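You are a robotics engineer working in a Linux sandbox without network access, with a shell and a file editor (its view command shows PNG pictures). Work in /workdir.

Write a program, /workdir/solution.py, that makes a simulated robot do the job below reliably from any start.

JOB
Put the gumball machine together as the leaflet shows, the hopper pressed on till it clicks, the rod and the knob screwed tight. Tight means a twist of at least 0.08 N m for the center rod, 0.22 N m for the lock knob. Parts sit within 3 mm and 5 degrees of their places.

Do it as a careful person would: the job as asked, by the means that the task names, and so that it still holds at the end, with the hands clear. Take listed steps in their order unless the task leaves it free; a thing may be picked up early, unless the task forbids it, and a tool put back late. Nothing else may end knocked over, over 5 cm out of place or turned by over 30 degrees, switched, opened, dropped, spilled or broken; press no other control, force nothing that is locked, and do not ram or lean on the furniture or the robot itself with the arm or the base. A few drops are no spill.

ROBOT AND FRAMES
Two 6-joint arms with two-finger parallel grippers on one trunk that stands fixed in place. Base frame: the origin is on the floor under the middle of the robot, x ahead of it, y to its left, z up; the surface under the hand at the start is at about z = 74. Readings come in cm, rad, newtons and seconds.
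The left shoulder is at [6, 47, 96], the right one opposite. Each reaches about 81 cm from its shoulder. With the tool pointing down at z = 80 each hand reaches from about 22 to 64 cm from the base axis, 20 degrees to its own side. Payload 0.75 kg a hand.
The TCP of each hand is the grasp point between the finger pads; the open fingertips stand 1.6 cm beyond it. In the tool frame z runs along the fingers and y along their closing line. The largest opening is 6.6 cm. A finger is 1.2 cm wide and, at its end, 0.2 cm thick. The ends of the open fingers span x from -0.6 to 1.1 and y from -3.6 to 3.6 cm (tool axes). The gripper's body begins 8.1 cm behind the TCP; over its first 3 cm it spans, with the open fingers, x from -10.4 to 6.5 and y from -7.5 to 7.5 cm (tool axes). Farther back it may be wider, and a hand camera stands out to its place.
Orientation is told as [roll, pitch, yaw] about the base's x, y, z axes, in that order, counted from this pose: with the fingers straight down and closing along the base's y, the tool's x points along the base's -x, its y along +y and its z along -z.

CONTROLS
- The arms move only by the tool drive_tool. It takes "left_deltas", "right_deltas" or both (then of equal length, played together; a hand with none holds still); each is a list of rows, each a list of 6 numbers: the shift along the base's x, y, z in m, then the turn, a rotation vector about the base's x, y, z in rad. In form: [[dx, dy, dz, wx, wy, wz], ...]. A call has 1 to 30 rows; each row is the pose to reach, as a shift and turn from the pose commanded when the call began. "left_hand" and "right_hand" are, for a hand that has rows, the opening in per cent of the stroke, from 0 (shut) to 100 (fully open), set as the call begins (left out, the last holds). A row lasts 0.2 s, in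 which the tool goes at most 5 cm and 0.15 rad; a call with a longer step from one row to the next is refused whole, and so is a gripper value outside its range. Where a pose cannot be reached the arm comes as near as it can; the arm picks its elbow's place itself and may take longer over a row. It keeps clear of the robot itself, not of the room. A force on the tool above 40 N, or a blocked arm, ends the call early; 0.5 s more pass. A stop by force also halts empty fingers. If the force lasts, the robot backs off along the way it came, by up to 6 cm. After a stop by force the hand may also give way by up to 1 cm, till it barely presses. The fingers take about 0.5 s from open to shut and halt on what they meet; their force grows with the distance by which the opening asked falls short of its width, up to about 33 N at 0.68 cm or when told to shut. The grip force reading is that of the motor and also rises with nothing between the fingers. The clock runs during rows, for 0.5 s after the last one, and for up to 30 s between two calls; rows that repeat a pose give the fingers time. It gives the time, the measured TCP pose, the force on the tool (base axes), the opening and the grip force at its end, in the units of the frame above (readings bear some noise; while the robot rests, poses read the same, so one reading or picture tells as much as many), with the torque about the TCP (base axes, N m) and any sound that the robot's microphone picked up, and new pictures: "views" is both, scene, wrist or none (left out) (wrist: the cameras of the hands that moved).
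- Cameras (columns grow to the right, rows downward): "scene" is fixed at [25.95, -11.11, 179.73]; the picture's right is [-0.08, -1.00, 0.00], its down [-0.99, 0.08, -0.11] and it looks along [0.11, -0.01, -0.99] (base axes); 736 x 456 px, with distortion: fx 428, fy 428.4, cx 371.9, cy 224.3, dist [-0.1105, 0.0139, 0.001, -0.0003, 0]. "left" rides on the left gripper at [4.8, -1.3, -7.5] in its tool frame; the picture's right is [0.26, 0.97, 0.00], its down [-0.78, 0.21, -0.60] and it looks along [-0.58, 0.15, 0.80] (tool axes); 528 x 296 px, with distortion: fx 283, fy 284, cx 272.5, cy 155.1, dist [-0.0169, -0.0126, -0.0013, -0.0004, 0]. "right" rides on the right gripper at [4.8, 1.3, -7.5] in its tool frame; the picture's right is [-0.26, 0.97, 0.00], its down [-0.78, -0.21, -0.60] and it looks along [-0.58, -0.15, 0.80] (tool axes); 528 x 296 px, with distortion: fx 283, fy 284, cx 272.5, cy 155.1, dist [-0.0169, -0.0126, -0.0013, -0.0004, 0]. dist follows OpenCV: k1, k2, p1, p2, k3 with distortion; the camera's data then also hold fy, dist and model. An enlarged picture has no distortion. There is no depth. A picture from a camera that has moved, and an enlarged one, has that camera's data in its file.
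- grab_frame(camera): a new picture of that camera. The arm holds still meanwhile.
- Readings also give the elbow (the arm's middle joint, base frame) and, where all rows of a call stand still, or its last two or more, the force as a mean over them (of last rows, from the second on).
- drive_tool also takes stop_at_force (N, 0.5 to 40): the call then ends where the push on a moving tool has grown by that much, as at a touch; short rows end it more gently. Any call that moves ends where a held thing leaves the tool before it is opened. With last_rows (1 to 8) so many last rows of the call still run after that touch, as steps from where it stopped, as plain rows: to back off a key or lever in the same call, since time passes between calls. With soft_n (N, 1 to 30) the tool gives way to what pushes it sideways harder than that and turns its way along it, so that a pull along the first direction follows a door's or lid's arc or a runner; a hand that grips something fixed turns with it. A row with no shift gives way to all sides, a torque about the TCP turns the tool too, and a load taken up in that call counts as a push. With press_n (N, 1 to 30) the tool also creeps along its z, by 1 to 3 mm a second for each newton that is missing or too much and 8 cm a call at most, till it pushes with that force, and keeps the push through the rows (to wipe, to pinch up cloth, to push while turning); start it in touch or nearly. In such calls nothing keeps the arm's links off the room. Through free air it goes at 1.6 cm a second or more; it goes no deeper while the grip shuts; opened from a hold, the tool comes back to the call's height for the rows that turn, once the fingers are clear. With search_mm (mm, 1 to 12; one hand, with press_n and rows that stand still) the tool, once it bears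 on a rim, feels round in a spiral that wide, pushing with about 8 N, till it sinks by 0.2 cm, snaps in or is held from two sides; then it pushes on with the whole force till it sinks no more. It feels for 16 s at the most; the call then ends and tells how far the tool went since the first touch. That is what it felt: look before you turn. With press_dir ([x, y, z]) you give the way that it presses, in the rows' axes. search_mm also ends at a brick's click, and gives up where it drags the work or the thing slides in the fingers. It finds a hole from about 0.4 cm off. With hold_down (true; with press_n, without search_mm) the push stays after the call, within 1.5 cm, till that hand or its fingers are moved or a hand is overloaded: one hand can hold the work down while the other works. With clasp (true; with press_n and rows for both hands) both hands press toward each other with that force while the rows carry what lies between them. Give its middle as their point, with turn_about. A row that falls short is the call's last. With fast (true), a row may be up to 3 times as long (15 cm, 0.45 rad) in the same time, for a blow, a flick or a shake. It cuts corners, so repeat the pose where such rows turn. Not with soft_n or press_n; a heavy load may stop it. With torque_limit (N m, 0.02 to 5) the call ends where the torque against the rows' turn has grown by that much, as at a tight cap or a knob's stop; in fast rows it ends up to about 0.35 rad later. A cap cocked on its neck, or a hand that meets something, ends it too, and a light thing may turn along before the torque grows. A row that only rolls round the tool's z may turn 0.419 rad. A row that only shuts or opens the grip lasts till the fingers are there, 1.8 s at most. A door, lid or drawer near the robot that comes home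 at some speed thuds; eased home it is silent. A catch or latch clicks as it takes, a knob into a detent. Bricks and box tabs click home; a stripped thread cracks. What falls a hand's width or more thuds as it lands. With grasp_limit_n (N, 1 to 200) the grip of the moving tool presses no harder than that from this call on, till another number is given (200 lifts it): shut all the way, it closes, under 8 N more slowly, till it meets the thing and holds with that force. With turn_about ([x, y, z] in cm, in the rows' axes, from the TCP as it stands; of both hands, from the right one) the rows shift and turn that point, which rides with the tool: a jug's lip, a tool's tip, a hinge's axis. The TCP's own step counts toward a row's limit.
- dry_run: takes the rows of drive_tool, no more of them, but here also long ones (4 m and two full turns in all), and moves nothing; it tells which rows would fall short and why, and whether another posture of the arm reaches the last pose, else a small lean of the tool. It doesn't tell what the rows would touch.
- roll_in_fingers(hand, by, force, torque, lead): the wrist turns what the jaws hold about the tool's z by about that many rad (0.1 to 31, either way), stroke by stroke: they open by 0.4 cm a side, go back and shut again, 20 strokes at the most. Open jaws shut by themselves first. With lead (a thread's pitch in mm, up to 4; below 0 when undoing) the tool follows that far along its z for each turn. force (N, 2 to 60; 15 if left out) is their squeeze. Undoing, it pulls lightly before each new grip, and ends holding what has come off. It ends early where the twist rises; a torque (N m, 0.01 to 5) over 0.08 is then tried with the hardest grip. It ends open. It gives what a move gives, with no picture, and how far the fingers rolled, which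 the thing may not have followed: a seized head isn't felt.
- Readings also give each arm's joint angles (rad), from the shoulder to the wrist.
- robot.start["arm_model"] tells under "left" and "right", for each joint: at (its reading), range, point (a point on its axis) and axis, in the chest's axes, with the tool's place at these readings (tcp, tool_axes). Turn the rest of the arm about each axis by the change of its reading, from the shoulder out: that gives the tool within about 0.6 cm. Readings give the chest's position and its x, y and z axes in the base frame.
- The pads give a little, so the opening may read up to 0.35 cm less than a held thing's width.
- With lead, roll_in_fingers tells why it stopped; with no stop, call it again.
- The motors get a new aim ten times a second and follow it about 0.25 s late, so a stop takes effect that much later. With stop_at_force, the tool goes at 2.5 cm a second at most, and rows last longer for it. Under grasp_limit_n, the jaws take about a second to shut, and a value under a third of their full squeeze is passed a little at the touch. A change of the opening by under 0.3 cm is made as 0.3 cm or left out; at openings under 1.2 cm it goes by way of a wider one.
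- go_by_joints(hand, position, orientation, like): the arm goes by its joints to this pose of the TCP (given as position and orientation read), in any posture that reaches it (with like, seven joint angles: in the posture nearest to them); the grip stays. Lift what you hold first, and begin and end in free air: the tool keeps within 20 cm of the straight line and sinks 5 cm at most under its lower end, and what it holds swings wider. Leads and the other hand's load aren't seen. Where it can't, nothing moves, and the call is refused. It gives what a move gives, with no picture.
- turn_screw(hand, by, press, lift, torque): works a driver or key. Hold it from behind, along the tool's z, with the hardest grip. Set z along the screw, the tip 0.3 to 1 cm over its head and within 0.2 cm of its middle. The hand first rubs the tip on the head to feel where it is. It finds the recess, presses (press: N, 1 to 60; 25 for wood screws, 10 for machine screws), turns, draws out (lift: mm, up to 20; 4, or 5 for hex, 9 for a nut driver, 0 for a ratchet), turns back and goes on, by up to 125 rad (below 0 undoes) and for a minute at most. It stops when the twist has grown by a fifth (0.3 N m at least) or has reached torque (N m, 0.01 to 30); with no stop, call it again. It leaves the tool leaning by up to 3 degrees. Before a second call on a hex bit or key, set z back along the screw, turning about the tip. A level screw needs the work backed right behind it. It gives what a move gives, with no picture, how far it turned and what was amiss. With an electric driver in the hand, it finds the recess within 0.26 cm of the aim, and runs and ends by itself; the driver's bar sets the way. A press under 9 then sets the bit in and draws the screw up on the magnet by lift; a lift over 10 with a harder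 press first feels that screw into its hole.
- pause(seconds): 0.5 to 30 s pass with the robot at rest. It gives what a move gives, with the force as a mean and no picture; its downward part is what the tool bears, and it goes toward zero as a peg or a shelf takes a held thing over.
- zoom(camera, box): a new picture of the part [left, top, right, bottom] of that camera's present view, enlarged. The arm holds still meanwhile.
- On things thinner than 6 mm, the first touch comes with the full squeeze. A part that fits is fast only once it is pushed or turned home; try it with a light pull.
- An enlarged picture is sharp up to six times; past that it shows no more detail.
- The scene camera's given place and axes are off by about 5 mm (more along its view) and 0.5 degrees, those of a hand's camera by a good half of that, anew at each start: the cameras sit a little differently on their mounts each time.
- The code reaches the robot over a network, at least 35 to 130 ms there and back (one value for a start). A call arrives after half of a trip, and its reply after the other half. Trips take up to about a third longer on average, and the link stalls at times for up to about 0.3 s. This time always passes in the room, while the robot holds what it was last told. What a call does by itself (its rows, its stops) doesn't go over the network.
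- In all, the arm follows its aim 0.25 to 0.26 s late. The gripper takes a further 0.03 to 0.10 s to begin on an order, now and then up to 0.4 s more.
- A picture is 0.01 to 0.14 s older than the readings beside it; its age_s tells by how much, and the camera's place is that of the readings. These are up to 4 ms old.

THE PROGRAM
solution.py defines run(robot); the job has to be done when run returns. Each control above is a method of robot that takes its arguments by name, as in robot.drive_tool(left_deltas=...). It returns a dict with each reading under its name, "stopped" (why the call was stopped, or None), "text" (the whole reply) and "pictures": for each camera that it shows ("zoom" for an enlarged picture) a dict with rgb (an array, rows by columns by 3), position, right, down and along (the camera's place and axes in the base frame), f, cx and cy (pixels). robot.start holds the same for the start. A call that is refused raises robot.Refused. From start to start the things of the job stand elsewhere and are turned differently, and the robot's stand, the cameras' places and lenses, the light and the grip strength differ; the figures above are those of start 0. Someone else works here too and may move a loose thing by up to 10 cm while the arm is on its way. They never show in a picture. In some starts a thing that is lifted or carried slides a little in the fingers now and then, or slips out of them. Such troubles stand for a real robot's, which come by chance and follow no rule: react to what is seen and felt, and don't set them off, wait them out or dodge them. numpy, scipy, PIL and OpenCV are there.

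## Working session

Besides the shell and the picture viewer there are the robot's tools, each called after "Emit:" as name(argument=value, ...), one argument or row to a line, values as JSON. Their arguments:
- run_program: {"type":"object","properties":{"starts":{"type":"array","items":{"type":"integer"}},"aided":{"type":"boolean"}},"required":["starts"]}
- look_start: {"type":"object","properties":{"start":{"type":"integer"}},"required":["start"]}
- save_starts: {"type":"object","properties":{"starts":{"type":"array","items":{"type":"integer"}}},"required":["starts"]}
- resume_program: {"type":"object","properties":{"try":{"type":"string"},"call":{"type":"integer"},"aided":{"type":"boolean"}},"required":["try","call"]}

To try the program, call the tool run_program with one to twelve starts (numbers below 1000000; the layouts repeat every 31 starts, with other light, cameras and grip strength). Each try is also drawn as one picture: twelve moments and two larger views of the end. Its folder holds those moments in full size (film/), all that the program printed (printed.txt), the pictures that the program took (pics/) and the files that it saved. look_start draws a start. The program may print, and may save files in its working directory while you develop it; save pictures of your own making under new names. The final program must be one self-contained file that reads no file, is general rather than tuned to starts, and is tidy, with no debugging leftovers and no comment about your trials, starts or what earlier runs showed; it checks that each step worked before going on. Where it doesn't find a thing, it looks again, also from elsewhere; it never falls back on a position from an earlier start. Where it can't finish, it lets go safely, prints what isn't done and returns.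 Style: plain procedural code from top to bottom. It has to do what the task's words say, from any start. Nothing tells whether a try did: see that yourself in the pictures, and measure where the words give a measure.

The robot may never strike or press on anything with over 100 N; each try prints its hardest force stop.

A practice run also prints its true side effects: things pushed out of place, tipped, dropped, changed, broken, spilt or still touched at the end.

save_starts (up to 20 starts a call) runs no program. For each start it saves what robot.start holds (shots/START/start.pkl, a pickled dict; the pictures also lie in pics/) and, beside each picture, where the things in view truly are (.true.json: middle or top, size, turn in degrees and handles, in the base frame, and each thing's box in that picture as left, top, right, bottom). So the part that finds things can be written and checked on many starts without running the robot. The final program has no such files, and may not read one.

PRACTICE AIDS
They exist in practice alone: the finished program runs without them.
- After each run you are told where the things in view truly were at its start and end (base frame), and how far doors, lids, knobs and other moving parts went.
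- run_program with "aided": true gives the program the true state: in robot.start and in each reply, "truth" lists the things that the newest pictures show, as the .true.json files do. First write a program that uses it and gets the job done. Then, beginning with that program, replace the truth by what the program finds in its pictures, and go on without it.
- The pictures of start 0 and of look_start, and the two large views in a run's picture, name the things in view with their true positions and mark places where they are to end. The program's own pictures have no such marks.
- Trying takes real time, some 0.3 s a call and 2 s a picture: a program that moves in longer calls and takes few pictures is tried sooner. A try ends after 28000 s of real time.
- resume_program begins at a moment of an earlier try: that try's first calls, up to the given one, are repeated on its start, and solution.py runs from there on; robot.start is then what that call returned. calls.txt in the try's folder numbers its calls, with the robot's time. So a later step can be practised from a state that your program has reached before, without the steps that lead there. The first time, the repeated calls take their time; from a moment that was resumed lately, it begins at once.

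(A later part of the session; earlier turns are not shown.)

```bash
cd /workdir; cat src/d_filter.py src/d_finding.py
```

```text
# ---------------------------------------------------------------- the filter: frames that hang on one another

FRAMES = ["table", "scene", "left", "right", "left eye", "right eye", "left joints", "right joints"] + list(MESHES)
SLOT = {name: slice(6 * k, 6 * k + 6) for k, name in enumerate(FRAMES)}
SAG = np.array([0.07, 0.07, 0.07, 0.0035, 0.0035, 0.0035])


def new_world(robot):
    start = robot.start
    world = {"robot": robot, "reply": start, "parent": dict.fromkeys(MESHES, "table"), "local": {},
             "doubt": np.eye(6 * len(FRAMES)) * 1e-8, "offsets": {}, "read": {}, "mount": {}, "aim": {}, "bias": {}, "way": {}, "lens": {}, "held": {}, "seats": {}, "shift": np.zeros(3), "stuck": set(), "astray": set(), "mishaps": 0, "heard": "", "idle twists": []}
    set_frame(world, "table", None, pose([0, 0, TABLE_Z]), [0, 0, 0.15, 0, 0, 0])
    set_frame(world, "scene", None, camera_pose(start["pictures"]["scene"]), [0.5, 0.5, 1.0, 0.009, 0.009, 0.009])
    for hand in HANDS:
        world["read"][hand] = read_pose(start, hand)
        world["aim"][hand] = joints_for(hand, pose(start[hand + "_position"], DOWN))
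        world["mount"][hand] = inverse(world["read"][hand]) @ camera_pose(start["pictures"][hand])
        world["offsets"][hand], world["bias"][hand], world["way"][hand] = np.zeros((3, 6))
        loosen(world, hand + " joints", [0.008, 0.012, 0.012, 0.035, 0.035, 0.05])
        set_frame(world, hand, None, pose(), SAG)
        set_frame(world, hand + " eye", hand, world["mount"][hand], [0.35, 0.35, 0.35, 0.005, 0.005, 0.005])
    for camera, picture in start["pictures"].items():
        world["lens"][camera] = dict(picture, size=np.array(picture["rgb"].shape[1::-1]))
    return world


def set_frame(world, name, parent, local, spread):
    world["parent"][name], world["local"][name] = parent, local
    world["doubt"][SLOT[name]] = 0
    world["doubt"][:, SLOT[name]] = 0
    loosen(world, name, spread)


def loosen(world, name, spread):
    """Adds to the doubt about a frame. For a part, the spread is along and about the room's axes."""
    change = np.kron(np.eye(2), placed(world, name)[:3, :3].T if name in MESHES else np.eye(3)) * spread
    world["doubt"][SLOT[name], SLOT[name]] += change @ change.T + 1e-8 * np.eye(6)


def arm_state(world, hand):
    """The tool's pose with the joints' zero errors put right, and how it changes with them."""
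    joints = joints_for(hand, world["read"][hand])
    true, rates = forward(hand, joints + world["offsets"][hand])
    return true @ inverse(forward(hand, joints)[0]) @ world["read"][hand], rates


def placed(world, name):
    parent, local = world["parent"][name], world["local"][name]
    if name in HANDS:
        return arm_state(world, name)[0] @ local
    return local if parent is None else placed(world, parent) @ local


def rates_of(world, name, pivot):
    """How a frame shifts at the pivot, and turns, with each number of the filter's state."""
    rates = np.zeros((6, 6 * len(FRAMES)))
    while name is not None:
        place = placed(world, name)
        carry = np.eye(6)
        carry[:3, 3:] = np.cross(np.eye(3), pivot - place[:3, 3]).T
        rates[:, SLOT[name]] = carry @ np.kron(np.eye(2), place[:3, :3])
        if name in HANDS:
            rates[:, SLOT[name + " joints"]] = carry @ arm_state(world, name)[1]
        name = world["parent"][name]
    return rates


def learn(world, rates, told, pull):
    """Takes in a measurement of rates @ state, given by its information matrix and vector."""
    gain = world["doubt"] @ rates.T @ np.linalg.inv(np.eye(len(told)) + told @ rates @ world["doubt"] @ rates.T)
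    step = gain @ pull
    doubt = world["doubt"] - gain @ told @ rates @ world["doubt"]
    world["doubt"] = (doubt + doubt.T) / 2
    for name in world["local"]:
        world["local"][name] = world["local"][name] @ twist(step[SLOT[name]])
    for hand in HANDS:
        world["offsets"][hand] = world["offsets"][hand] + step[SLOT[hand + " joints"]]


def hang(world, name, parent):
    """Hangs a frame on another one, leaving its place and what is known about that as they are."""
    place = placed(world, name)
    change = np.eye(6 * len(FRAMES))
    change[SLOT[name]] = np.kron(np.eye(2), place[:3, :3].T) @ (rates_of(world, name, place[:3, 3])
                                                               - rates_of(world, parent, place[:3, 3]))
    world["doubt"] = change @ world["doubt"] @ change.T
    world["parent"][name], world["local"][name] = parent, inverse(placed(world, parent)) @ place


def note_reading(world, hand, reading):
    """Takes in a new reading of a hand's pose; the farther it has moved, the less is known of its sag."""
    step = difference(reading, world["read"][hand])
    world["read"][hand] = reading
    kept = np.exp(-(length(step[:3]) + 20 * length(step[3:])) / 25)
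    world["local"][hand] = twist(kept * difference(world["local"][hand], pose()))
    world["doubt"][SLOT[hand]] *= kept
    world["doubt"][:, SLOT[hand]] *= kept
    loosen(world, hand, SAG * np.sqrt(1 - kept ** 2))


def call(world, control, **arguments):
    reply = getattr(world["robot"], control)(**arguments)
    world["heard"] += str(reply.get("heard") or "")
    if "right_position" in reply:
        world["reply"] = reply
        for hand in HANDS:
            note_reading(world, hand, read_pose(reply, hand))
    return reply


# ---------------------------------------------------------------- looking

# The merit from which on a fit is used, and that from which on it shows beyond doubt that a part lies just so.
LEAST_MERIT = dict.fromkeys(FRAMES, 0.24) | {"globe": 0.2, "rod": 0.3, "cup": 0.2, "knob": 0.17}
SURE_MERIT = dict.fromkeys(FRAMES, 0.36) | {"globe": 0.31, "knob": 0.32, "stand": 0.2, "rod": 0.45, "mechanism": 0.43}
SIZE_ERROR = 0.05


def eye_of(camera):
    return camera if camera == "scene" else camera + " eye"


def opening(world, hand):
    return world["reply"][hand + "_gripper_width"]


def snap(world, camera, points=None):
    """A new picture, enlarged on these points if any are given."""
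    if points is None:
        view = make_view(call(world, "grab_frame", camera=camera)["pictures"][camera], camera)
    else:
        view = make_view(call(world, "zoom", camera=camera, box=box_round(world, camera, points))["pictures"]["zoom"], camera)
    if camera in HANDS:
        note_reading(world, camera, view["pose"] @ inverse(world["mount"][camera]))
    view["pose"] = placed(world, eye_of(camera))
    return view


def box_round(world, camera, points):
    lens = world["lens"][camera]
    local = apply(inverse(placed(world, eye_of(camera))), points)
    flat = local[:, :2] / np.maximum(local[:, 2:], 1)
    uv = np.clip(flat * (1 + lens["dist"][0] * np.minimum((flat ** 2).sum(1, keepdims=True), 1)) * lens["f"]
                 + [lens["cx"], lens["cy"]], 0, lens["size"])
    size = np.maximum(uv.max(0) - uv.min(0) + 16, 5.5 * lens["f"] / max(local[:, 2].mean(), 1))
    half = lens["size"] / 2 * np.clip((size / lens["size"]).max(), 1 / 6, 0.98)
    middle = np.clip((uv.min(0) + uv.max(0)) / 2, half, lens["size"] - half)
    return [int(value) for value in np.r_[middle - half, middle + half]]


def outline(world, name, extra=0.0):
    """Points all round a part, pushed outward by the extra distance."""
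    shape = MESHES[name]
    spokes = shape["points"][::1 + len(shape["points"]) // 100] - shape["middle"]
    return apply(placed(world, name), shape["middle"] + spokes * (1 + extra / np.linalg.norm(spokes, axis=1, keepdims=True)))


def in_the_way(world, view, name, shape, place):
    """The other things that show near a thing in a picture."""
    things = [(MESHES[other], placed(world, other)) for other in MESHES if other != name and other in world["local"]]
    eye = view["pose"][:3, 3]

    def cone(thing):
        way = apply(thing[1], thing[0]["middle"]) - eye
        return way / length(way), np.arcsin(min(thing[0]["radius"] / length(way), 1))

    way, width = cone((shape, place))
    things = [thing for thing in things if np.arccos(np.clip(cone(thing)[0] @ way, -1, 1)) < cone(thing)[1] + width]
    return things + [(finger_mesh(opening(world, hand), True), placed(world, hand)) for hand in HANDS if hand != name]


def measure(world, view, name):
    """Fits a part, or a hand's fingers, to a picture, without changing what is known.

    The models' sizes are a little off, so how large a part looks says only so much about its distance.
    """
    view["pose"], place = placed(world, eye_of(view["camera"])), placed(world, name)
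    shape = finger_mesh(opening(world, name), False) if name in HANDS else MESHES[name]
    pivot = apply(place, shape["middle"])
    rates = rates_of(world, name, pivot) - rates_of(world, eye_of(view["camera"]), pivot)
    depth = np.r_[pivot - view["pose"][:3, 3], 0, 0, 0] * SIZE_ERROR / shape["radius"] * (name not in HANDS)
    doubt = rates @ world["doubt"] @ rates.T + np.outer(depth, depth) + 1e-8 * np.eye(6)
    fit = fit_pose(view, shape, place, doubt, [] if name in HANDS else in_the_way(world, view, name, shape, place))
    if fit:
        kept = np.eye(6) - np.outer(fit["told"] @ depth, depth) / (1 + depth @ fit["told"] @ depth)
        fit.update(rates=rates, told=kept @ fit["told"], pull=kept @ fit["pull"])
    return fit


def convincing(fit, least):
    return bool(fit and fit["merit"] > least and fit["surprise"] < 40)


def observe(world, view, name, least=None):
    """Learns from a picture where a thing is. Tells whether it was seen."""
    fit = measure(world, view, name)
    seen = convincing(fit, least or LEAST_MERIT[name])
    if seen:
        learn(world, fit["rates"], fit["told"], fit["pull"])
    return seen


# ---------------------------------------------------------------- finding the parts on the table

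CELL = 0.25
GRID = np.mgrid[16:80:CELL, -62:42:CELL, TABLE_Z:TABLE_Z + 1][..., 0].transpose(1, 2, 0)
# For each part as seen from above: its material, the height and the two radii at which that shows, and after
# how many degrees of turn it looks the same.
SIGNS = {"base": (RED, 4, 0, 7.2, 360), "lid": (RED, 1, 0, 4.8, 0), "hopper": (RED, 1.1, 0, 6.0, 90), "ring": (BLACK, 1, 3.3, 4.4, 0),
         "plate": (BLUE, 0.5, 1.2, 3.2, 120), "knob": (GOLD, 1.2, 0, 1.3, 0), "globe": (GLASS, 5, 3.8, 5.8, 0),
         "cup": (BLACK, 2.5, 0, 2.7, 180), "stand": (BLACK, 1.8, 1.2, 2.8, 90), "wheel": (WHITE, 0.9, 0, 3.4, 60),
         "mechanism": (STEEL, 2.5, 0, 2.3, 360), "rod": (STEEL, 1, 0, 3.0, 60)}
# For each part that a fall may tip over: the point to hold it by then, and the turns with which it can come to rest.
TIPPINGS = {"cup": [(0, 0, 2.2), (np.pi / 2, 0, 0), (0, np.pi / 2, 0)], "rod": [(0, 0, 3.8), (np.pi / 2, 0, 0)],
            "mechanism": [(0, 0.96, 2.9), (0.8, 0, 0), (-np.pi / 2, 0, 0)], "knob": [(0, 0, 0.8), (0, np.pi / 2, 0)]}
ROD_IN_STAND = pose([0, 0, 0.4])
LOOKOUTS = [("right", 28, -25, 0.2), ("left", 28, 15, -0.2), ("right", 45, -42, 1.2), ("left", 45, 30, -1.2)]


def from_above(view, layer, height):
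    uv = pixels(view, GRID + UP * height).astype(np.float32)
    return cv2.remap(layer, uv[..., 0], uv[..., 1], cv2.INTER_LINEAR)


def bare_table(view):
    """How much each pixel looks like the table's top."""
    shade = np.log(view["image"] + 8)
    middle = from_above(view, shade, 0)[(np.abs(GRID[..., 0] - 45) < 17) & (np.abs(GRID[..., 1] + 10) < 27)]
    table = np.median(middle[middle[:, 0] > 0], axis=0)
    for allowed in (1.6, 1.0):
        off = shade - table
        bright = off.mean(2)
        bare = (ramp(np.linalg.norm(off - bright[..., None], axis=2) / allowed, 0.07, 0.035)
                * ramp(bright / allowed, -0.35, -0.2) * ramp(bright / allowed, 0.18, 0.1)).astype(np.float32)
        weight = cv2.GaussianBlur(bare, (0, 0), 25)[..., None]
        table = (cv2.GaussianBlur(shade * bare[..., None], (0, 0), 25) + 0.05 * table) / (weight + 0.05)
    return bare


def ring_mean(layer, inner, outer):
    reach = int(outer / CELL) + 1
    radii = np.hypot(*np.mgrid[-reach:reach + 1, -reach:reach + 1]) * CELL
    kernel = ((radii >= inner) & (radii <= outer)).astype(np.float32)
    return cv2.filter2D(layer, -1, kernel / kernel.sum(), borderType=cv2.BORDER_CONSTANT)


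def likely_spots(view, bare, name, taken, last_place):
    """Places where the table shows a patch of a part's size and colour, with their scores, the likeliest first."""
    material, height, inner, outer, _ = SIGNS[name]
    looks = view["looks"][material] if material in (RED, BLUE, GOLD) else 1 - view["looks"][[RED, BLUE]].max(0)
    if material in (BLACK, WHITE, GLASS):
        dark = ramp(view["image"].mean(2) / np.average(view["image"].mean(2), weights=bare + 1e-6), 0.75, 0.55)
        looks = looks * (dark if material == BLACK else 1 - 0.7 * dark)
    patch, around = from_above(view, (looks * (1 - bare)).astype(np.float32), height), from_above(view, bare, height)
    score = (ring_mean(patch, inner, outer) - ring_mean(patch, outer + 0.6, outer + 1.8)) * (0.3 + ring_mean(around, outer + 1, outer + 3))
    for thing in taken:
        score[sideways_gap(thing, GRID) < 0.4 * outer] = 0
    if last_place is not None:
        score *= 1 - 0.6 * ramp(np.linalg.norm((GRID - last_place[:3, 3])[..., :2], axis=2), 12, 25)
    spots = []
    while score.max() > 0.12 and len(spots) < 5:
        spots.append((score.max(), GRID.reshape(-1, 3)[score.argmax()]))
        score[np.linalg.norm(GRID - spots[-1][1], axis=2) < outer + 2] = 0
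    return spots


def resting(name, tipping):
    """The pose of a part that lies tipped over on the table, with the point to hold it by over the origin."""
    rot = turn(tipping)
    return pose(-(rot @ TIPPINGS[name][0]) * [1, 1, 0] - UP * (MESHES[name]["points"] @ rot[2]).min(), rot)


def try_spot(view, name, spot, riders, any_way_up):
    """The merit of the best fit of a part near a spot, and its pose there on the table. The riders stand in or on it."""
    fits, rests = [(0.0, pose())], [(pose(), SIGNS[name][4])]
    if any_way_up and name in TIPPINGS:
        rests += [(resting(name, tipping), 360) for tipping in TIPPINGS[name][1:]]
    for rest, period in rests:
        doubt = np.diag(np.square([0.7, 0.7, 0.2, 0.005, 0.005, 0.15 if period else 0.001]))
        for yaw in np.radians(range(0, max(period, 1), 30)):
            place = pose(spot, yaw=yaw) @ rest
            fit = fit_pose(view, MESHES[name], place, doubt, [(shape, place @ local) for shape, local in riders])
            if fit:
                level = twist(fit["step"], apply(place, MESHES[name]["middle"])) @ pose(spot, yaw=yaw)
                fits.append((fit["merit"] - 0.1 * tipped(rest), pose(level[:3, 3] * [1, 1, 0], yaw=yaw_of(level)) @ rest))
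    print("   tried", name, spot, np.round([fit[0] for fit in fits[1:]], 2))  # DBG
    return max(fits, key=lambda fit: fit[0])


def riders_of(world, name):
    if name == "stand":
        return [(MESHES["rod"], ROD_IN_STAND)]
    return [(MESHES[other], inverse(placed(world, name)) @ placed(world, other)) for other in machine(world)[1:] if name == "base"]


def search(world, camera, names):
    """Searches all that a camera sees for these parts. Gives the names of those that it didn't find."""
    view, missing = overview(world, camera), list(names)
    bare = bare_table(view)
    for name in names:
        best, size, known = (0.0,), SIGNS[name][3] + 2, name in world["local"]
        taken = obstacles(world, missing + machine(world) * (name == "base"))
        for score, spot in likely_spots(view, bare, name, taken, placed(world, name) if known else None):
            if 0.75 * score > best[0] and (name != "rod" or spot[0] < world["back"] - 1):
                close = snap(world, camera, spot + corners(size + 3 * (name == "rod"), 0, BODIES[name][3]))
                merit, place = try_spot(close, name, spot, riders_of(world, name), known)
                if merit > SURE_MERIT[name] and score * merit > best[0]:
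                    best = (score * merit, place, close)
        if best[0]:
            set_frame(world, name, "table", best[1], [0.1, 0.1, 0, 0, 0, 0.03])
            fit = measure(world, best[2], name)
            if fit:
                loosen(world, name, [10, 10, 0, 0, 0, 0.1])
                learn(world, fit["rates"], fit["told"], fit["pull"])
                missing.remove(name)
    return missing


def overview(world, camera):
    return snap(world, camera, None if camera in HANDS else np.mgrid[21:75:2j, -56:36:2j, TABLE_Z:TABLE_Z + 1].reshape(3, -1).T)


def rod_in_stand(world):
    """Looks from near by whether the rod stands or leans in its stand."""
    last_place = world["local"]["rod"]
    stand_rod(world, yaw_of(last_place), [0.25, 0.25, 0.03, 0.08, 0.08, 0.15])
    travel(world, "right", view_pose(world, "right", "rod", 0.4), width=FULL_OPENING)
    there = look_at(world, "right", "rod", 3.0) and look_at(world, "right", "rod", least=SURE_MERIT["rod"])
    park(world, "right")
    if not there:
        world["local"]["rod"] = last_place
    return there


def stand_rod(world, yaw, spread):
    set_frame(world, "rod", "stand", ROD_IN_STAND @ pose(yaw=yaw - yaw_of(world["local"]["stand"])), spread)
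    hang(world, "rod", "table")


def find(world, names):
    """Looks for parts from above and then, as long as any is missing, with the hands' cameras from several sides."""
    for hand in HANDS:
        park(world, hand)
    if "rod" in names and rod_in_stand(world):
        names = [name for name in names if name != "rod"]
    missing = search(world, "scene", names)
    for hand, x, y, yaw in LOOKOUTS:
        if missing:
            glide(world, hand, [pose([x, y, 108], turn([0, 0, yaw]) @ DOWN)], width=FULL_OPENING)
            missing = search(world, hand, missing)
            park(world, hand)
    if missing and search(world, "scene", missing):
        raise Trouble("not found: " + ", ".join(missing))


def survey(world):
    """Finds all parts, and ties what the camera above sees to what the right hand sees."""
    find(world, [name for name in SIGNS if name != "rod"])
    stand_rod(world, wrap(yaw_of(world["local"]["stand"]), np.pi / 2), [0.1, 0.1, 0, 0.01, 0.01, 0.05])
    view = overview(world, "scene")
    bare = bare_table(view)
    mark_out(world, from_above(view, bare, 0) > 0.5)
    for hand in HANDS:
        calibrate(world, hand)
    travel(world, "right", view_pose(world, "right", "base", 0.4))
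    look_at(world, "right", "base", 3.0)
    look_at(world, "right", "base")
    mark_out(world, from_above(dict(view, pose=placed(world, "scene")), bare, 0) > 0.5)


def mark_out(world, bare):
    """Takes for the place to work in what lies between the parts, and the bare table within the box round them."""
    points = np.vstack([footprint(name, placed(world, name)) for name in BODIES])
    sides = ConvexHull(points[:, :2]).equations
    between = (GRID[..., :2] @ sides[:, :2].T + sides[:, 2]).max(-1) < 0
    boxed = ((GRID > points.min(0)) & (GRID < points.max(0)))[..., :2].all(-1)
    world["area"] = CELL * cv2.distanceTransform((between | boxed & bare).astype(np.uint8), cv2.DIST_L2, 5)
    world["back"] = max(points[:, 0].max() + 1.5, placed(world, "stand")[0, 3] + 10)


def review(world):
    """Checks from above that the loose parts still are where they were, and finds those that aren't."""
    for hand in HANDS:
        park(world, hand)
    view = overview(world, "scene")
    for name in ["base"] + loose(world):
        if name not in ("rod", *world["astray"]):
            loosen(world, name, [0.05, 0.05, 0, 0, 0, 0.005])
            if not (convincing(measure(world, view, name), SURE_MERIT[name])
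                    or convincing(measure(world, snap(world, "scene", outline(world, name, 2)), name), SURE_MERIT[name])):
                world["astray"].add(name)
    lost = [name for name in SIGNS if name in world["astray"]]
    if lost:
        print("   lost", lost)  # DBG
        search(world, "scene", [name for name in lost if world["parent"][name] != "table"])
        find(world, [name for name in lost if world["parent"][name] == "table"])
        world["astray"].clear()
        world["back"] = max([world["back"]] + [outline(world, name)[:, 0].max() + 1.5 for name in lost])
```

```bash
cd /workdir; cat src/e_moving.py src/f_handling.py
```

```text
# ---------------------------------------------------------------- moving

SPAN = 59.7
FULL_OPENING = 6.6
SLACK = np.array([0.0035, 0.014, 0.008, 0.0045, 0.0045, 0.0045])
BACK_OFF = np.array([0.015, 0.05, 0.03, 0.03, 0.03, 0.03])
BODIES = {"base": (5.0, 5.0, 0.3, 9.0), "cup": (2.5, 2.4, 0, 3.8), "mechanism": (2.8, 1.9, 0, 4.5), "hopper": (5.2, 5.2, 0, 5.0),
          "wheel": (0, 0, 3.4, 2.5), "plate": (0, 0, 3.4, 1.6), "rod": (0, 0, 0.8, 11.0), "globe": (0, 0, 6.0, 9.6),
          "ring": (0, 0, 4.4, 1.2), "lid": (0, 0, 4.85, 3.1), "knob": (0, 0, 1.4, 2.1), "stand": (2.6, 2.6, 0, 2.5)}
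PLINTH = (6.4, 6.4, 0, 1.1)
TOLLS = dict.fromkeys(BODIES, 5.0) | {"rod": 20.0, "globe": 8.0, "hopper": 7.0}
HAND_POINTS = np.vstack([np.mgrid[-3:3:3j, -7.5:7.5:7j, -12:-8.1:2j].reshape(3, -1).T,
                         np.mgrid[3:6.8:2j, -3.5:3.5:3j, -11:-7.3:2j].reshape(3, -1).T,
                         np.mgrid[-10.4:-5:3j, -4:4:4j, -11:-8.1:2j].reshape(3, -1).T,
                         np.mgrid[-14:-11:2j, -4:4:4j, -16:-11:2j].reshape(3, -1).T,
                         np.mgrid[-4:4:3j, -4:4:3j, -26:-14:4j].reshape(3, -1).T])


class Trouble(Exception):
    pass


def hand_points(width):
    fingers = [(x, side * (width / 2 + y), z) for side in (1, -1) for z, x0, x1, thick in
               ((1.5, -0.15, 0.85, 0.2), (0, -0.7, 1.2, 0.85), (-1.6, -1.3, 1.5, 1.55), (-3.3, -1.9, 1.8, 2.3), (-5.3, -2.7, 3.2, 2.9))
               for x in (x0, x1) for y in (0, thick)]
    return np.vstack([HAND_POINTS, fingers])


def arm_points(hand, tool, points):
    """These points of the tool, and points on the underside of the forearm, when the tool has this pose."""
    joints, wrist = joints_for(hand, tool), SHOULDER[hand] + wrist_of(hand, tool)
    axes = turn([0, 0, joints[0]])
    elbow = SHOULDER[hand] + axes @ turn([0, joints[1], 0]) @ LINKS[1]
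    line = np.linspace(wrist, elbow, 8) - 4.5 * UP
    return np.vstack([apply(tool, points), line + 3.5 * axes[:, 1], line, line - 3.5 * axes[:, 1]])


def obstacles(world, without=(), fixed=()):
    """The things that stand in the room, each as its pose, the rounded box about it and the cost of moving it away."""
    names = [name for name in BODIES if name in world["local"] and name not in without and world["parent"][name] not in HANDS]
    movable = set(loose(world)) - {*fixed, *world["stuck"]}
    return ([(*body_of(name, placed(world, name)), TOLLS[name] if name in movable else np.inf) for name in names]
            + [(placed(world, "base"), PLINTH, np.inf) for name in names if name == "base"])


def tipped(place):
    return tilt_of(place) > 0.5


def top_of(name, place):
    return apply(place, MESHES[name]["points"])[:, 2].max()


def body_of(name, place):
    """A part's pose and the rounded box about it. For a part that lies tipped over that is an upright drum."""
    if tipped(place):
        return pose([*apply(place, MESHES[name]["middle"])[:2], TABLE_Z]), (0, 0, MESHES[name]["radius"], top_of(name, place) - TABLE_Z)
    return place, BODIES[name]


def loose(world):
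    return [name for name in SEATS if world["parent"][name] == "table"]


def machine(world):
    return ["base"] + [name for name in SEATS if world["parent"][name] in MESHES]


def sideways_gap(thing, points):
    place, (x, y, radius, _) = thing[:2]
    local = np.abs((points[..., :2] - place[:2, 3]) @ turn([0, 0, yaw_of(place)])[:2, :2]) - [x, y]
    return np.linalg.norm(np.maximum(local, 0), axis=-1) + np.minimum(local.max(-1), 0) - radius


def gap_to(thing, points):
    return np.maximum(sideways_gap(thing, points), points[..., 2] - thing[0][2, 3] - thing[1][3]).min(-1)


def clearance(world, things, points):
    """The least distance from these points to the things and to what leans behind the parts."""
    return min([(world["back"] + 0.3 * (points[:, 2] - TABLE_Z) - points[:, 0]).min()] + [gap_to(thing, points) for thing in things])


def in_reach(hand, tool, span=SPAN):
    """Tells whether the joints allow this pose, and whether the hand stays clear of the robot's own stand in it."""
    joints, axis = joints_for(hand, tool), tool[:3, 3] - np.outer([0, 8, 14], tool[:3, 2])
    return (22 < length(wrist_of(hand, tool)) < span and joints[1] < 1.215 + 0.03 * (span - SPAN) and abs(joints[3]) < 1.2
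            and 0.2 < joints[4] < 2.1 and abs(joints[5]) < 2.6 and ((axis[:, 0] > [21, 25.6, 22.5]) | (axis[:, 2] > [87, 93, 88])).all())


def heading(hand, point):
    return float(np.arctan2(point[1] - SHOULDER[hand][1], point[0] - SHOULDER[hand][0]))


def raised(t, height):
    return pose(UP * height) @ t


def joints_to(world, hand, goal):
    """The joint readings at which the tool truly is at the goal; a goal that is too far is drawn in."""
    goal = goal @ inverse(world["local"][hand])
    wrist = wrist_of(hand, goal)
    too_far = max(1 - np.sqrt(max((SPAN + 0.3) ** 2 - wrist[2] ** 2, 1)) / length(wrist[:2]), 0)
    return joints_for(hand, pose(-too_far * wrist * [1, 1, 0]) @ goal) - world["offsets"][hand]


def percent(width):
    return float(np.clip(100 * width / FULL_OPENING, 0, 100))


def fine_path(hand, aims, scale):
    """These joint aims, without the first, and with more put in where a step would be too long for one row."""
    path = []
    for before, after in zip(aims, aims[1:]):
        step = difference(forward(hand, after)[0], forward(hand, before)[0])
        path += list(np.linspace(before, after, 2 + int(max(length(step[:3]) / 4.5, length(step[3:]) / 0.135) / scale))[1:])
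    return path


def drive(world, hand, aims, width=None, **options):
    """Plays a list of joint aims as rows, passing over those that the arm can't quite reach."""
    if width is not None:
        options[hand + "_hand"] = percent(width)
    for _ in range(14):
        aims, start = fine_path(hand, [world["aim"][hand]] + aims, 3 if options.get("fast") else 1), forward(hand, world["aim"][hand])[0]
        rows = [(difference(forward(hand, aim)[0], start) * [0.01, 0.01, 0.01, 1, 1, 1]).tolist() for aim in aims[:22]]
        reply = call(world, "drive_tool", **{hand + "_deltas": rows}, **options)
        short = re.search(r"out of reach.*?row (\d+)", reply["text"])
        done = int(short[1]) if short else len(rows)
        world["aim"][hand], aims = aims[done - 1], aims[done:]
        if short or reply["stopped"]:
            world["aim"][hand] = joints_for(hand, world["read"][hand]) + world["bias"][hand]
            fix_aim(world, hand)
        check_grip(world, hand, reply)
        if reply["stopped"] or not aims:
            return dict(reply, short=bool(short))
    raise Trouble(f"the {hand} hand can't reach where it should")


def check_grip(world, hand, reply):
    name = world["held"].get(hand)
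    if name and ("left the tool" in str(reply["stopped"]) or opening(world, hand) < 0.5 * world["width"]):
        del world["held"][hand]
        over_seat = length((placed(world, name) - placed(world, "base"))[:2, 3]) < 6 and SEATS[name][0] in machine(world)
        hang(world, name, SEATS[name][0] if over_seat else "table")
        raise astray(world, name, "slipped out of the fingers")


def astray(world, name, how):
    """Notes that a part has to be looked for, and gives the trouble to raise."""
    world["astray"].add(name)
    return Trouble(f"the {name} {how}")


def fix_aim(world, hand):
    """Has the robot command exactly the pose that this program takes for the commanded one, if it can."""
    aim = forward(hand, world["aim"][hand])[0]
    with suppress(world["robot"].Refused):
        call(world, "go_by_joints", hand=hand, position=aim[:3, 3].tolist(),
             orientation=Rotation.from_matrix(aim[:3, :3] @ DOWN).as_euler("xyz").tolist())


def glide(world, hand, goals, pace=3.5, free=True, **options):
    """Goes along straight lines through the goals.

    Each joint is led by the slack that its friction makes. A stretched arm is given time to lift its load.
    """
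    joints, here, aims = joints_for(hand, world["read"][hand]), placed(world, hand), []
    for goal in goals:
        step, first, last = difference(goal, here), joints_to(world, hand, here), joints_to(world, hand, goal)
        lifting = (first[1] - last[1]) / 0.025 * (hand in world["held"]) * ramp(first[1], 0.5, 0.9)
        count = 1 + int(max(length(step[:3]) / pace, np.abs(last - first).max() / 0.12, length(step[3:]) / 0.12, lifting))
        shares = np.arange(1, count + 1) / count
        if goal is goals[-1]:
            shares = np.r_[shares[:-1], 1 - np.array([0.45, 0.15, 0, 0]) / count]
        for share in shares:
            rot = forward(hand, first + share * (last - first) + world["offsets"][hand])[0] @ world["local"][hand]
            after = joints_to(world, hand, pose(here[:3, 3] + share * step[:3], rot[:3, :3]))
            world["way"][hand] = np.where(np.abs(after - joints) > 0.002, np.sign(after - joints), world["way"][hand])
            joints = after
            aims.append(joints + world["bias"][hand] + SLACK * world["way"][hand])
        here = goal
    reply = drive(world, hand, aims, **options)
    if reply["stopped"]:
        raise Trouble(f"the {hand} hand was stopped on its way")
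    if free and not reply["short"]:
        world["bias"][hand] = world["bias"][hand] + 0.8 * (joints - joints_for(hand, world["read"][hand]))


def settle(world, hand, goal, point, tolerance, tries=8, scale=1.0):
    """Brings a point of the tool close to where the goal has it, coming each time from above and from the same side."""
    for attempt in range(tries):
        joints = joints_to(world, hand, goal)
        way = np.where(joints_to(world, hand, raised(goal, -1)) - joints > 1e-3, 1.0, -1.0)
        way[[0, 3, 5]] = -1
        rest = joints + world["bias"][hand] + SLACK * way
        world["way"][hand] = way
        if drive(world, hand, [rest - way * BACK_OFF * scale * share for share in (1, 1, 1, 0.6, 0.3, 0.1, 0, 0)])["short"]:
            break
        world["bias"][hand] = world["bias"][hand] + (0.9 if attempt == 0 else 0.5) * (joints - joints_for(hand, world["read"][hand]))
        miss = apply(placed(world, hand), point) - apply(goal, point)
        if length(miss[:2]) < tolerance and abs(miss[2]) < max(2 * tolerance, 0.12):
            break


def carried_points(world, hand):
    """Points of a hand and of what it holds, in the tool's frame."""
    points = hand_points(opening(world, hand))
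    if hand in world["held"]:
        points = np.vstack([points, apply(inverse(placed(world, hand)), outline(world, world["held"][hand]))])
    return points


def travel(world, hand, goal, **options):
    """Goes up, over everything that stands on the way, and down to the goal."""
    here, points, things = placed(world, hand), carried_points(world, hand), obstacles(world)
    first, last = joints_to(world, hand, here), joints_to(world, hand, goal)
    height = min(here[2, 3], goal[2, 3])
    for share in np.linspace(0, 1, 25):
        level = pose((here[:3, 3] + share * (goal[:3, 3] - here[:3, 3])) * [1, 1, 0], forward(hand, first + share * (last - first))[0][:3, :3])
        while height < 112:
            spots = arm_points(hand, raised(level, height), points)
            if min([spots[:, 2].min() - TABLE_Z] + [gap_to(thing, spots) for thing in things]) > 2.2:
                break
            height += 0.5
    goals = [raised(end, height - end[2, 3]) for end in (here, goal) if end[2, 3] < height - 0.3]
    if here[2, 3] >= height - 0.3 and goals and length(difference(goal, here)[:2]) < 0.5:
        goals = []
    glide(world, hand, goals + [goal], **options)


def park(world, hand):
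    side = np.sign(SHOULDER[hand][1])
    goal = pose([30, 58 * side, 106], turn([0, 0, 0.4 * side]) @ DOWN)
    if length(difference(goal, placed(world, hand))[:3]) > 4:
        glide(world, hand, [raised(placed(world, hand), max(104 - placed(world, hand)[2, 3], 0)), goal], pace=4.2)
        fix_aim(world, hand)


def set_fingers(world, hand, width, rows=4, **options):
    return drive(world, hand, [world["aim"][hand]] * rows, width, **options)


def calibrate(world, hand):
    """Finds how the hand's camera sits, from the fingers in its own pictures."""
    for width in (FULL_OPENING, 3.0):
        set_fingers(world, hand, width)
        tips = [(x, y * (width / 2 + 2), z) for x, z in ((-1.5, 2), (2, -1)) for y in (1, -1)]
        observe(world, snap(world, hand, apply(placed(world, hand), tips)), hand)
    set_fingers(world, hand, FULL_OPENING)


def view_pose(world, hand, name, yaw):
    """A free pose from which the hand's camera has a part in view, with the hand turned as near to this yaw as it can."""
    middle, things, points = apply(placed(world, name), MESHES[name]["middle"]), obstacles(world), hand_points(FULL_OPENING)
    nearest = 13 + 1.3 * MESHES[name]["radius"]
    towards = heading(hand, middle)
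    yaws = towards + np.linspace(-2.4, 2.4, 17)
    choices = [(abs(wrap(way - yaw)) + 3 * lean + extra / 6, way, lean, nearest + extra)
               for way in np.r_[yaw, yaws] for lean in (0, 0.15, 0.3, 0.45) for extra in (0, 3, 6, 10, 15)]
    for _, way, lean, distance in sorted(choices):
        rot = turn([0, 0, way]) @ turn([0, -lean, 0]) @ DOWN
        tool = pose(middle - rot @ (world["mount"][hand][:3, 3] + distance * np.array([-0.47, -0.1 * world["mount"][hand][1, 3], 0.87])), rot)
        if in_reach(hand, tool, SPAN - 1) and clearance(world, things, arm_points(hand, tool, points)) > 2.5:
            return tool
    raise Trouble(f"there is no place from which to look at the {name}")


# ---------------------------------------------------------------- picking up and putting down

# For each part: the height of the fingertips, the width between them, and for a part that is taken by its wall
# the wall's distance from the middle.
GRIPS = {"base": (6.2, 0.58, 4.91), "cup": (2.3, 4.8, 0), "mechanism": (3.3, 2.27, 0), "hopper": (1.8, 0.96, 0),
         "wheel": (1.2, 2.14, 0), "plate": (0.6, 3.4, 0), "rod": (4.6, 1.39, 0), "globe": (8.95, 0.3, 3.77),
         "ring": (0.35, 1.08, 3.86), "lid": (2.0, 3.17, 0), "knob": (0.35, 2.72, 0)}
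LENGTHS = {"cup": 5.0, "mechanism": 5.5}
GRIP_STEPS = {"base": 4, "cup": 4, "mechanism": 4, "rod": 6}
TIP = np.array([0.3, 0, 1.5])


def grips(name):
    """The poses, in a part's frame, in which a tool can hold it."""
    height, _, wall = GRIPS[name]
    count = GRIP_STEPS.get(name, 24)
    tip = TIP * [0.5 if name in ("rod", "knob") else 1, 1, 1]
    for lean in (0, 0.17, 0.33, 0.48, 0.62, 0.75, 0.82, 0.89):
        for yaw in np.arange(count) * 2 * np.pi / count:
            for side in ((0, 2.35, -2.35) if name == "cup" else (wall, -wall) if wall else (0,)):
                spot = turn([0, 0, yaw]) @ [0.8 * lean, side, height + 0.4 * lean]
                rot = turn([0, 0, yaw]) @ turn([0, -lean, 0]) @ DOWN
                if name == "mechanism":
                    spot[1] = 0.96 if lengthwise(rot) else 0.39
                if name != "base" or spot[1] > -1:
                    yield pose(spot - rot @ tip, rot)


def low_grips(name, place):
    """The grips for a part that lies tipped over at this place: those that can stand it up, and those from straight above."""
    towards = np.arctan2(place[1, 2], place[0, 2])
    for yaw in (towards, towards + np.pi):
        for lean in (-0.64, -0.48, -0.32, -0.16, 0, 0.17, 0.33, 0.48, 0.65, 0.82):
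            rot = turn([0, 0, yaw]) @ turn([0, -lean, 0]) @ DOWN
            spot = apply(place, TIPPINGS[name][0]) + 0.6 * rot[:, 2]
            grip = inverse(place) @ pose(np.maximum(spot, [-np.inf, -np.inf, TABLE_Z + 0.55]) - rot @ TIP, rot)
            if stands_up(grip) or lean == 0:
                yield grip


def stands_up(grip):
    return grip[2, 2] < -0.58 and grip[2, 0] < 0.72


def lengthwise(grip):
    return abs(grip[0, 1]) > 0.7


def grip_width(name, grip):
    if name == "cup" and abs(inverse(grip)[1, 3]) > 1:
        return 0.21
    return LENGTHS[name] if name in LENGTHS and lengthwise(grip) else GRIPS[name][1]


def open_width(name, grip):
    return min(grip_width(name, grip) + (3.2 if name == "rod" else 2.1), FULL_OPENING)


def look_at(world, hand, name, extra=1.0, least=None):
    return observe(world, snap(world, hand, outline(world, name, extra)), name, least)


def square_up_cup(world, hand):
    """The cup is only a little longer than wide. Tells from near by which way it lies, and whether that is as thought."""
    view, thought = snap(world, hand, outline(world, "cup", 0.5)), world["local"]["cup"]
    merits = []
    for local in (thought, thought @ pose(yaw=np.pi / 2)):
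        set_frame(world, "cup", world["parent"]["cup"], local, [0.2, 0.2, 0.03, 0.003, 0.003, 0.03])
        fit = measure(world, view, "cup")
        merits.append(fit["merit"] if fit else 0)
    print("   cup merits", merits)  # DBG
    if merits[0] + 0.02 > merits[1]:
        world["local"]["cup"] = thought
    return merits[0] + 0.02 > merits[1]


def grasp(world, name, hand, grip):
    """Looks at a part on the way down to it, and shuts the fingers on it with this grip."""
    width, lying = grip_width(name, grip), tipped(placed(world, name))
    over = lambda height: pose(height * (UP if lying else placed(world, name)[:3, 2])) @ placed(world, name) @ grip
    above = top_of(name, placed(world, name)) - apply(over(0), TIP)[2] + 1.7
    park(world, HANDS[hand == "left"])
    yaw = yaw_of(over(0) @ pose(rot=DOWN)) + (0, 0, 0.7, -0.7)[world["mishaps"] % 4]
    travel(world, hand, view_pose(world, hand, name, yaw), width=FULL_OPENING, grasp_limit_n=200)
    loosen(world, name, [0.3, 0.3, 0, 0.02 * lying, 0.02 * lying, 0.03])
    if not (look_at(world, hand, name, 3.0) and look_at(world, hand, name, least=SURE_MERIT[name])):
        raise astray(world, name, "isn't where it was")
    if name == "cup" and not lying and not square_up_cup(world, hand):
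        raise Trouble("the cup lies the other way round")
    travel(world, hand, over(above))
    if not look_at(world, hand, name):
        raise astray(world, name, "isn't where it was")
    set_fingers(world, hand, open_width(name, grip), 2)
    settle(world, hand, over(above), TIP, 0.25, 2)
    glide(world, hand, [over(0.3)], pace=1.0)
    look_at(world, hand, name)
    settle(world, hand, over(0), TIP, 0.08, 4, 0.7)
    print("   pick miss", (difference(placed(world, hand), placed(world, name) @ grip) * [10, 10, 10, 57, 57, 57]).round(1))  # DBG
    set_fingers(world, hand, 0, 6, grasp_limit_n=200)
    print("   width", name, opening(world, hand))  # DBG
    if not max(width - 0.45, 0.5 * width) < opening(world, hand) < width + 0.35:
        raise astray(world, name, "didn't come between the fingers")


def pick(world, name, hand, grip):
    """Takes a part with this grip, lifts it a little and looks how it sits in the fingers."""
    grasp(world, name, hand, grip)
    if name in loose(world):
        world["taken from"] = placed(world, name)
    take_along(world, hand, name, grip)
    goal = raised(placed(world, hand), 4)
    glide(world, hand, [goal], pace=1.5)
    if placed(world, hand)[2, 3] < goal[2, 3] - 1.3:
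        glide(world, hand, [goal])
    if not observe_held(world, hand, snap(world, hand, outline(world, name, 1.5))):
        raise Trouble(f"the {name} doesn't show in the fingers")


def observe_held(world, hand, view):
    """Learns from a hand's own picture how it holds its part. That has slid if it fits clearly better somewhere else."""
    name, doubt = world["held"][hand], world["doubt"].copy()
    near = measure(world, view, name)
    loosen_grip(world, hand, 4)
    far = measure(world, view, name)
    if not (near and far and far["count"] > max(60, 0.8 * near["count"])
            and far["merit"] > near["merit"] * (near["surprise"] < 40) + (0.1 if name == "globe" else 0.07)):
        world["doubt"] = doubt
    else: print("   SLID", name, view["camera"], round(near["merit"], 2), round(far["merit"], 2), (far["step"] * [10, 10, 10, 57, 57, 57]).round(1))  # DBG
    return observe(world, view, name)


def take_along(world, hand, name, grip):
    """Hangs a part on the hand whose fingers have just shut on it and drawn it to their middle."""
    local = inverse(placed(world, hand)) @ placed(world, name)
    local[1, 3] -= apply(local @ grip, TIP)[1]
    set_frame(world, name, hand, local, np.zeros(6))
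    world["held"][hand], world["width"] = name, opening(world, hand)
    loosen_grip(world, hand, 1.5)


def loosen_grip(world, hand, scale):
    """Allows for the held part having slid or swung between the fingers."""
    name = world["held"][hand]
    local, carry = world["local"][name], np.eye(6)
    carry[:3, 3:] = np.cross(np.eye(3), local[:3, 3] - TIP).T
    spread = scale * np.array([0.13, 0.06, 0.13, 0.06 if GRIPS[name][2] else 0.025, 0.05, 0.04])
    spread[3:] *= 0.25 if name == "knob" else 1
    change = np.kron(np.eye(2), local[:3, :3].T) @ carry * spread
    world["doubt"][SLOT[name], SLOT[name]] += change @ change.T


def let_go(world, hand, parent, spread):
    name = world["held"].pop(hand)
    hang(world, name, parent)
    loosen(world, name, spread)
    set_fingers(world, hand, opening(world, hand) + 1.1, 4)


def tool_for(world, hand, place):
    """The tool's pose that has the held part at this place."""
    return place @ inverse(world["local"][world["held"][hand]])


def put_down(world, hand, place):
    name = world["held"][hand]
    travel(world, hand, tool_for(world, hand, raised(place, 3)), grasp_limit_n=200)
    loosen_grip(world, hand, 0.5)
    observe_held(world, hand, snap(world, hand, outline(world, name, 1.5)))
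    settle(world, hand, tool_for(world, hand, raised(place, 0.3)), TIP, 0.3, 2)
    glide(world, hand, [tool_for(world, hand, raised(place, -0.25))], pace=0.3, free=False)
    let_go(world, hand, "table", np.zeros(6))
    step = difference(placed(world, name), place)
    place = inverse(placed(world, "table")) @ twist(step * [1, 1, 0, 0, 0, 1], place[:3, 3]) @ place
    set_frame(world, name, "table", place, [0.3, 0.3, 0, 0, 0, 0.06])
    draw_back(world, hand, name)


def draw_back(world, hand, name):
    """Takes a hand straight up until its fingertips are over a part."""
    rise = top_of(name, placed(world, name)) + 2 - apply(placed(world, hand), TIP)[2]
    if rise > 1:
        glide(world, hand, [raised(placed(world, hand), rise)], pace=1.2)
```

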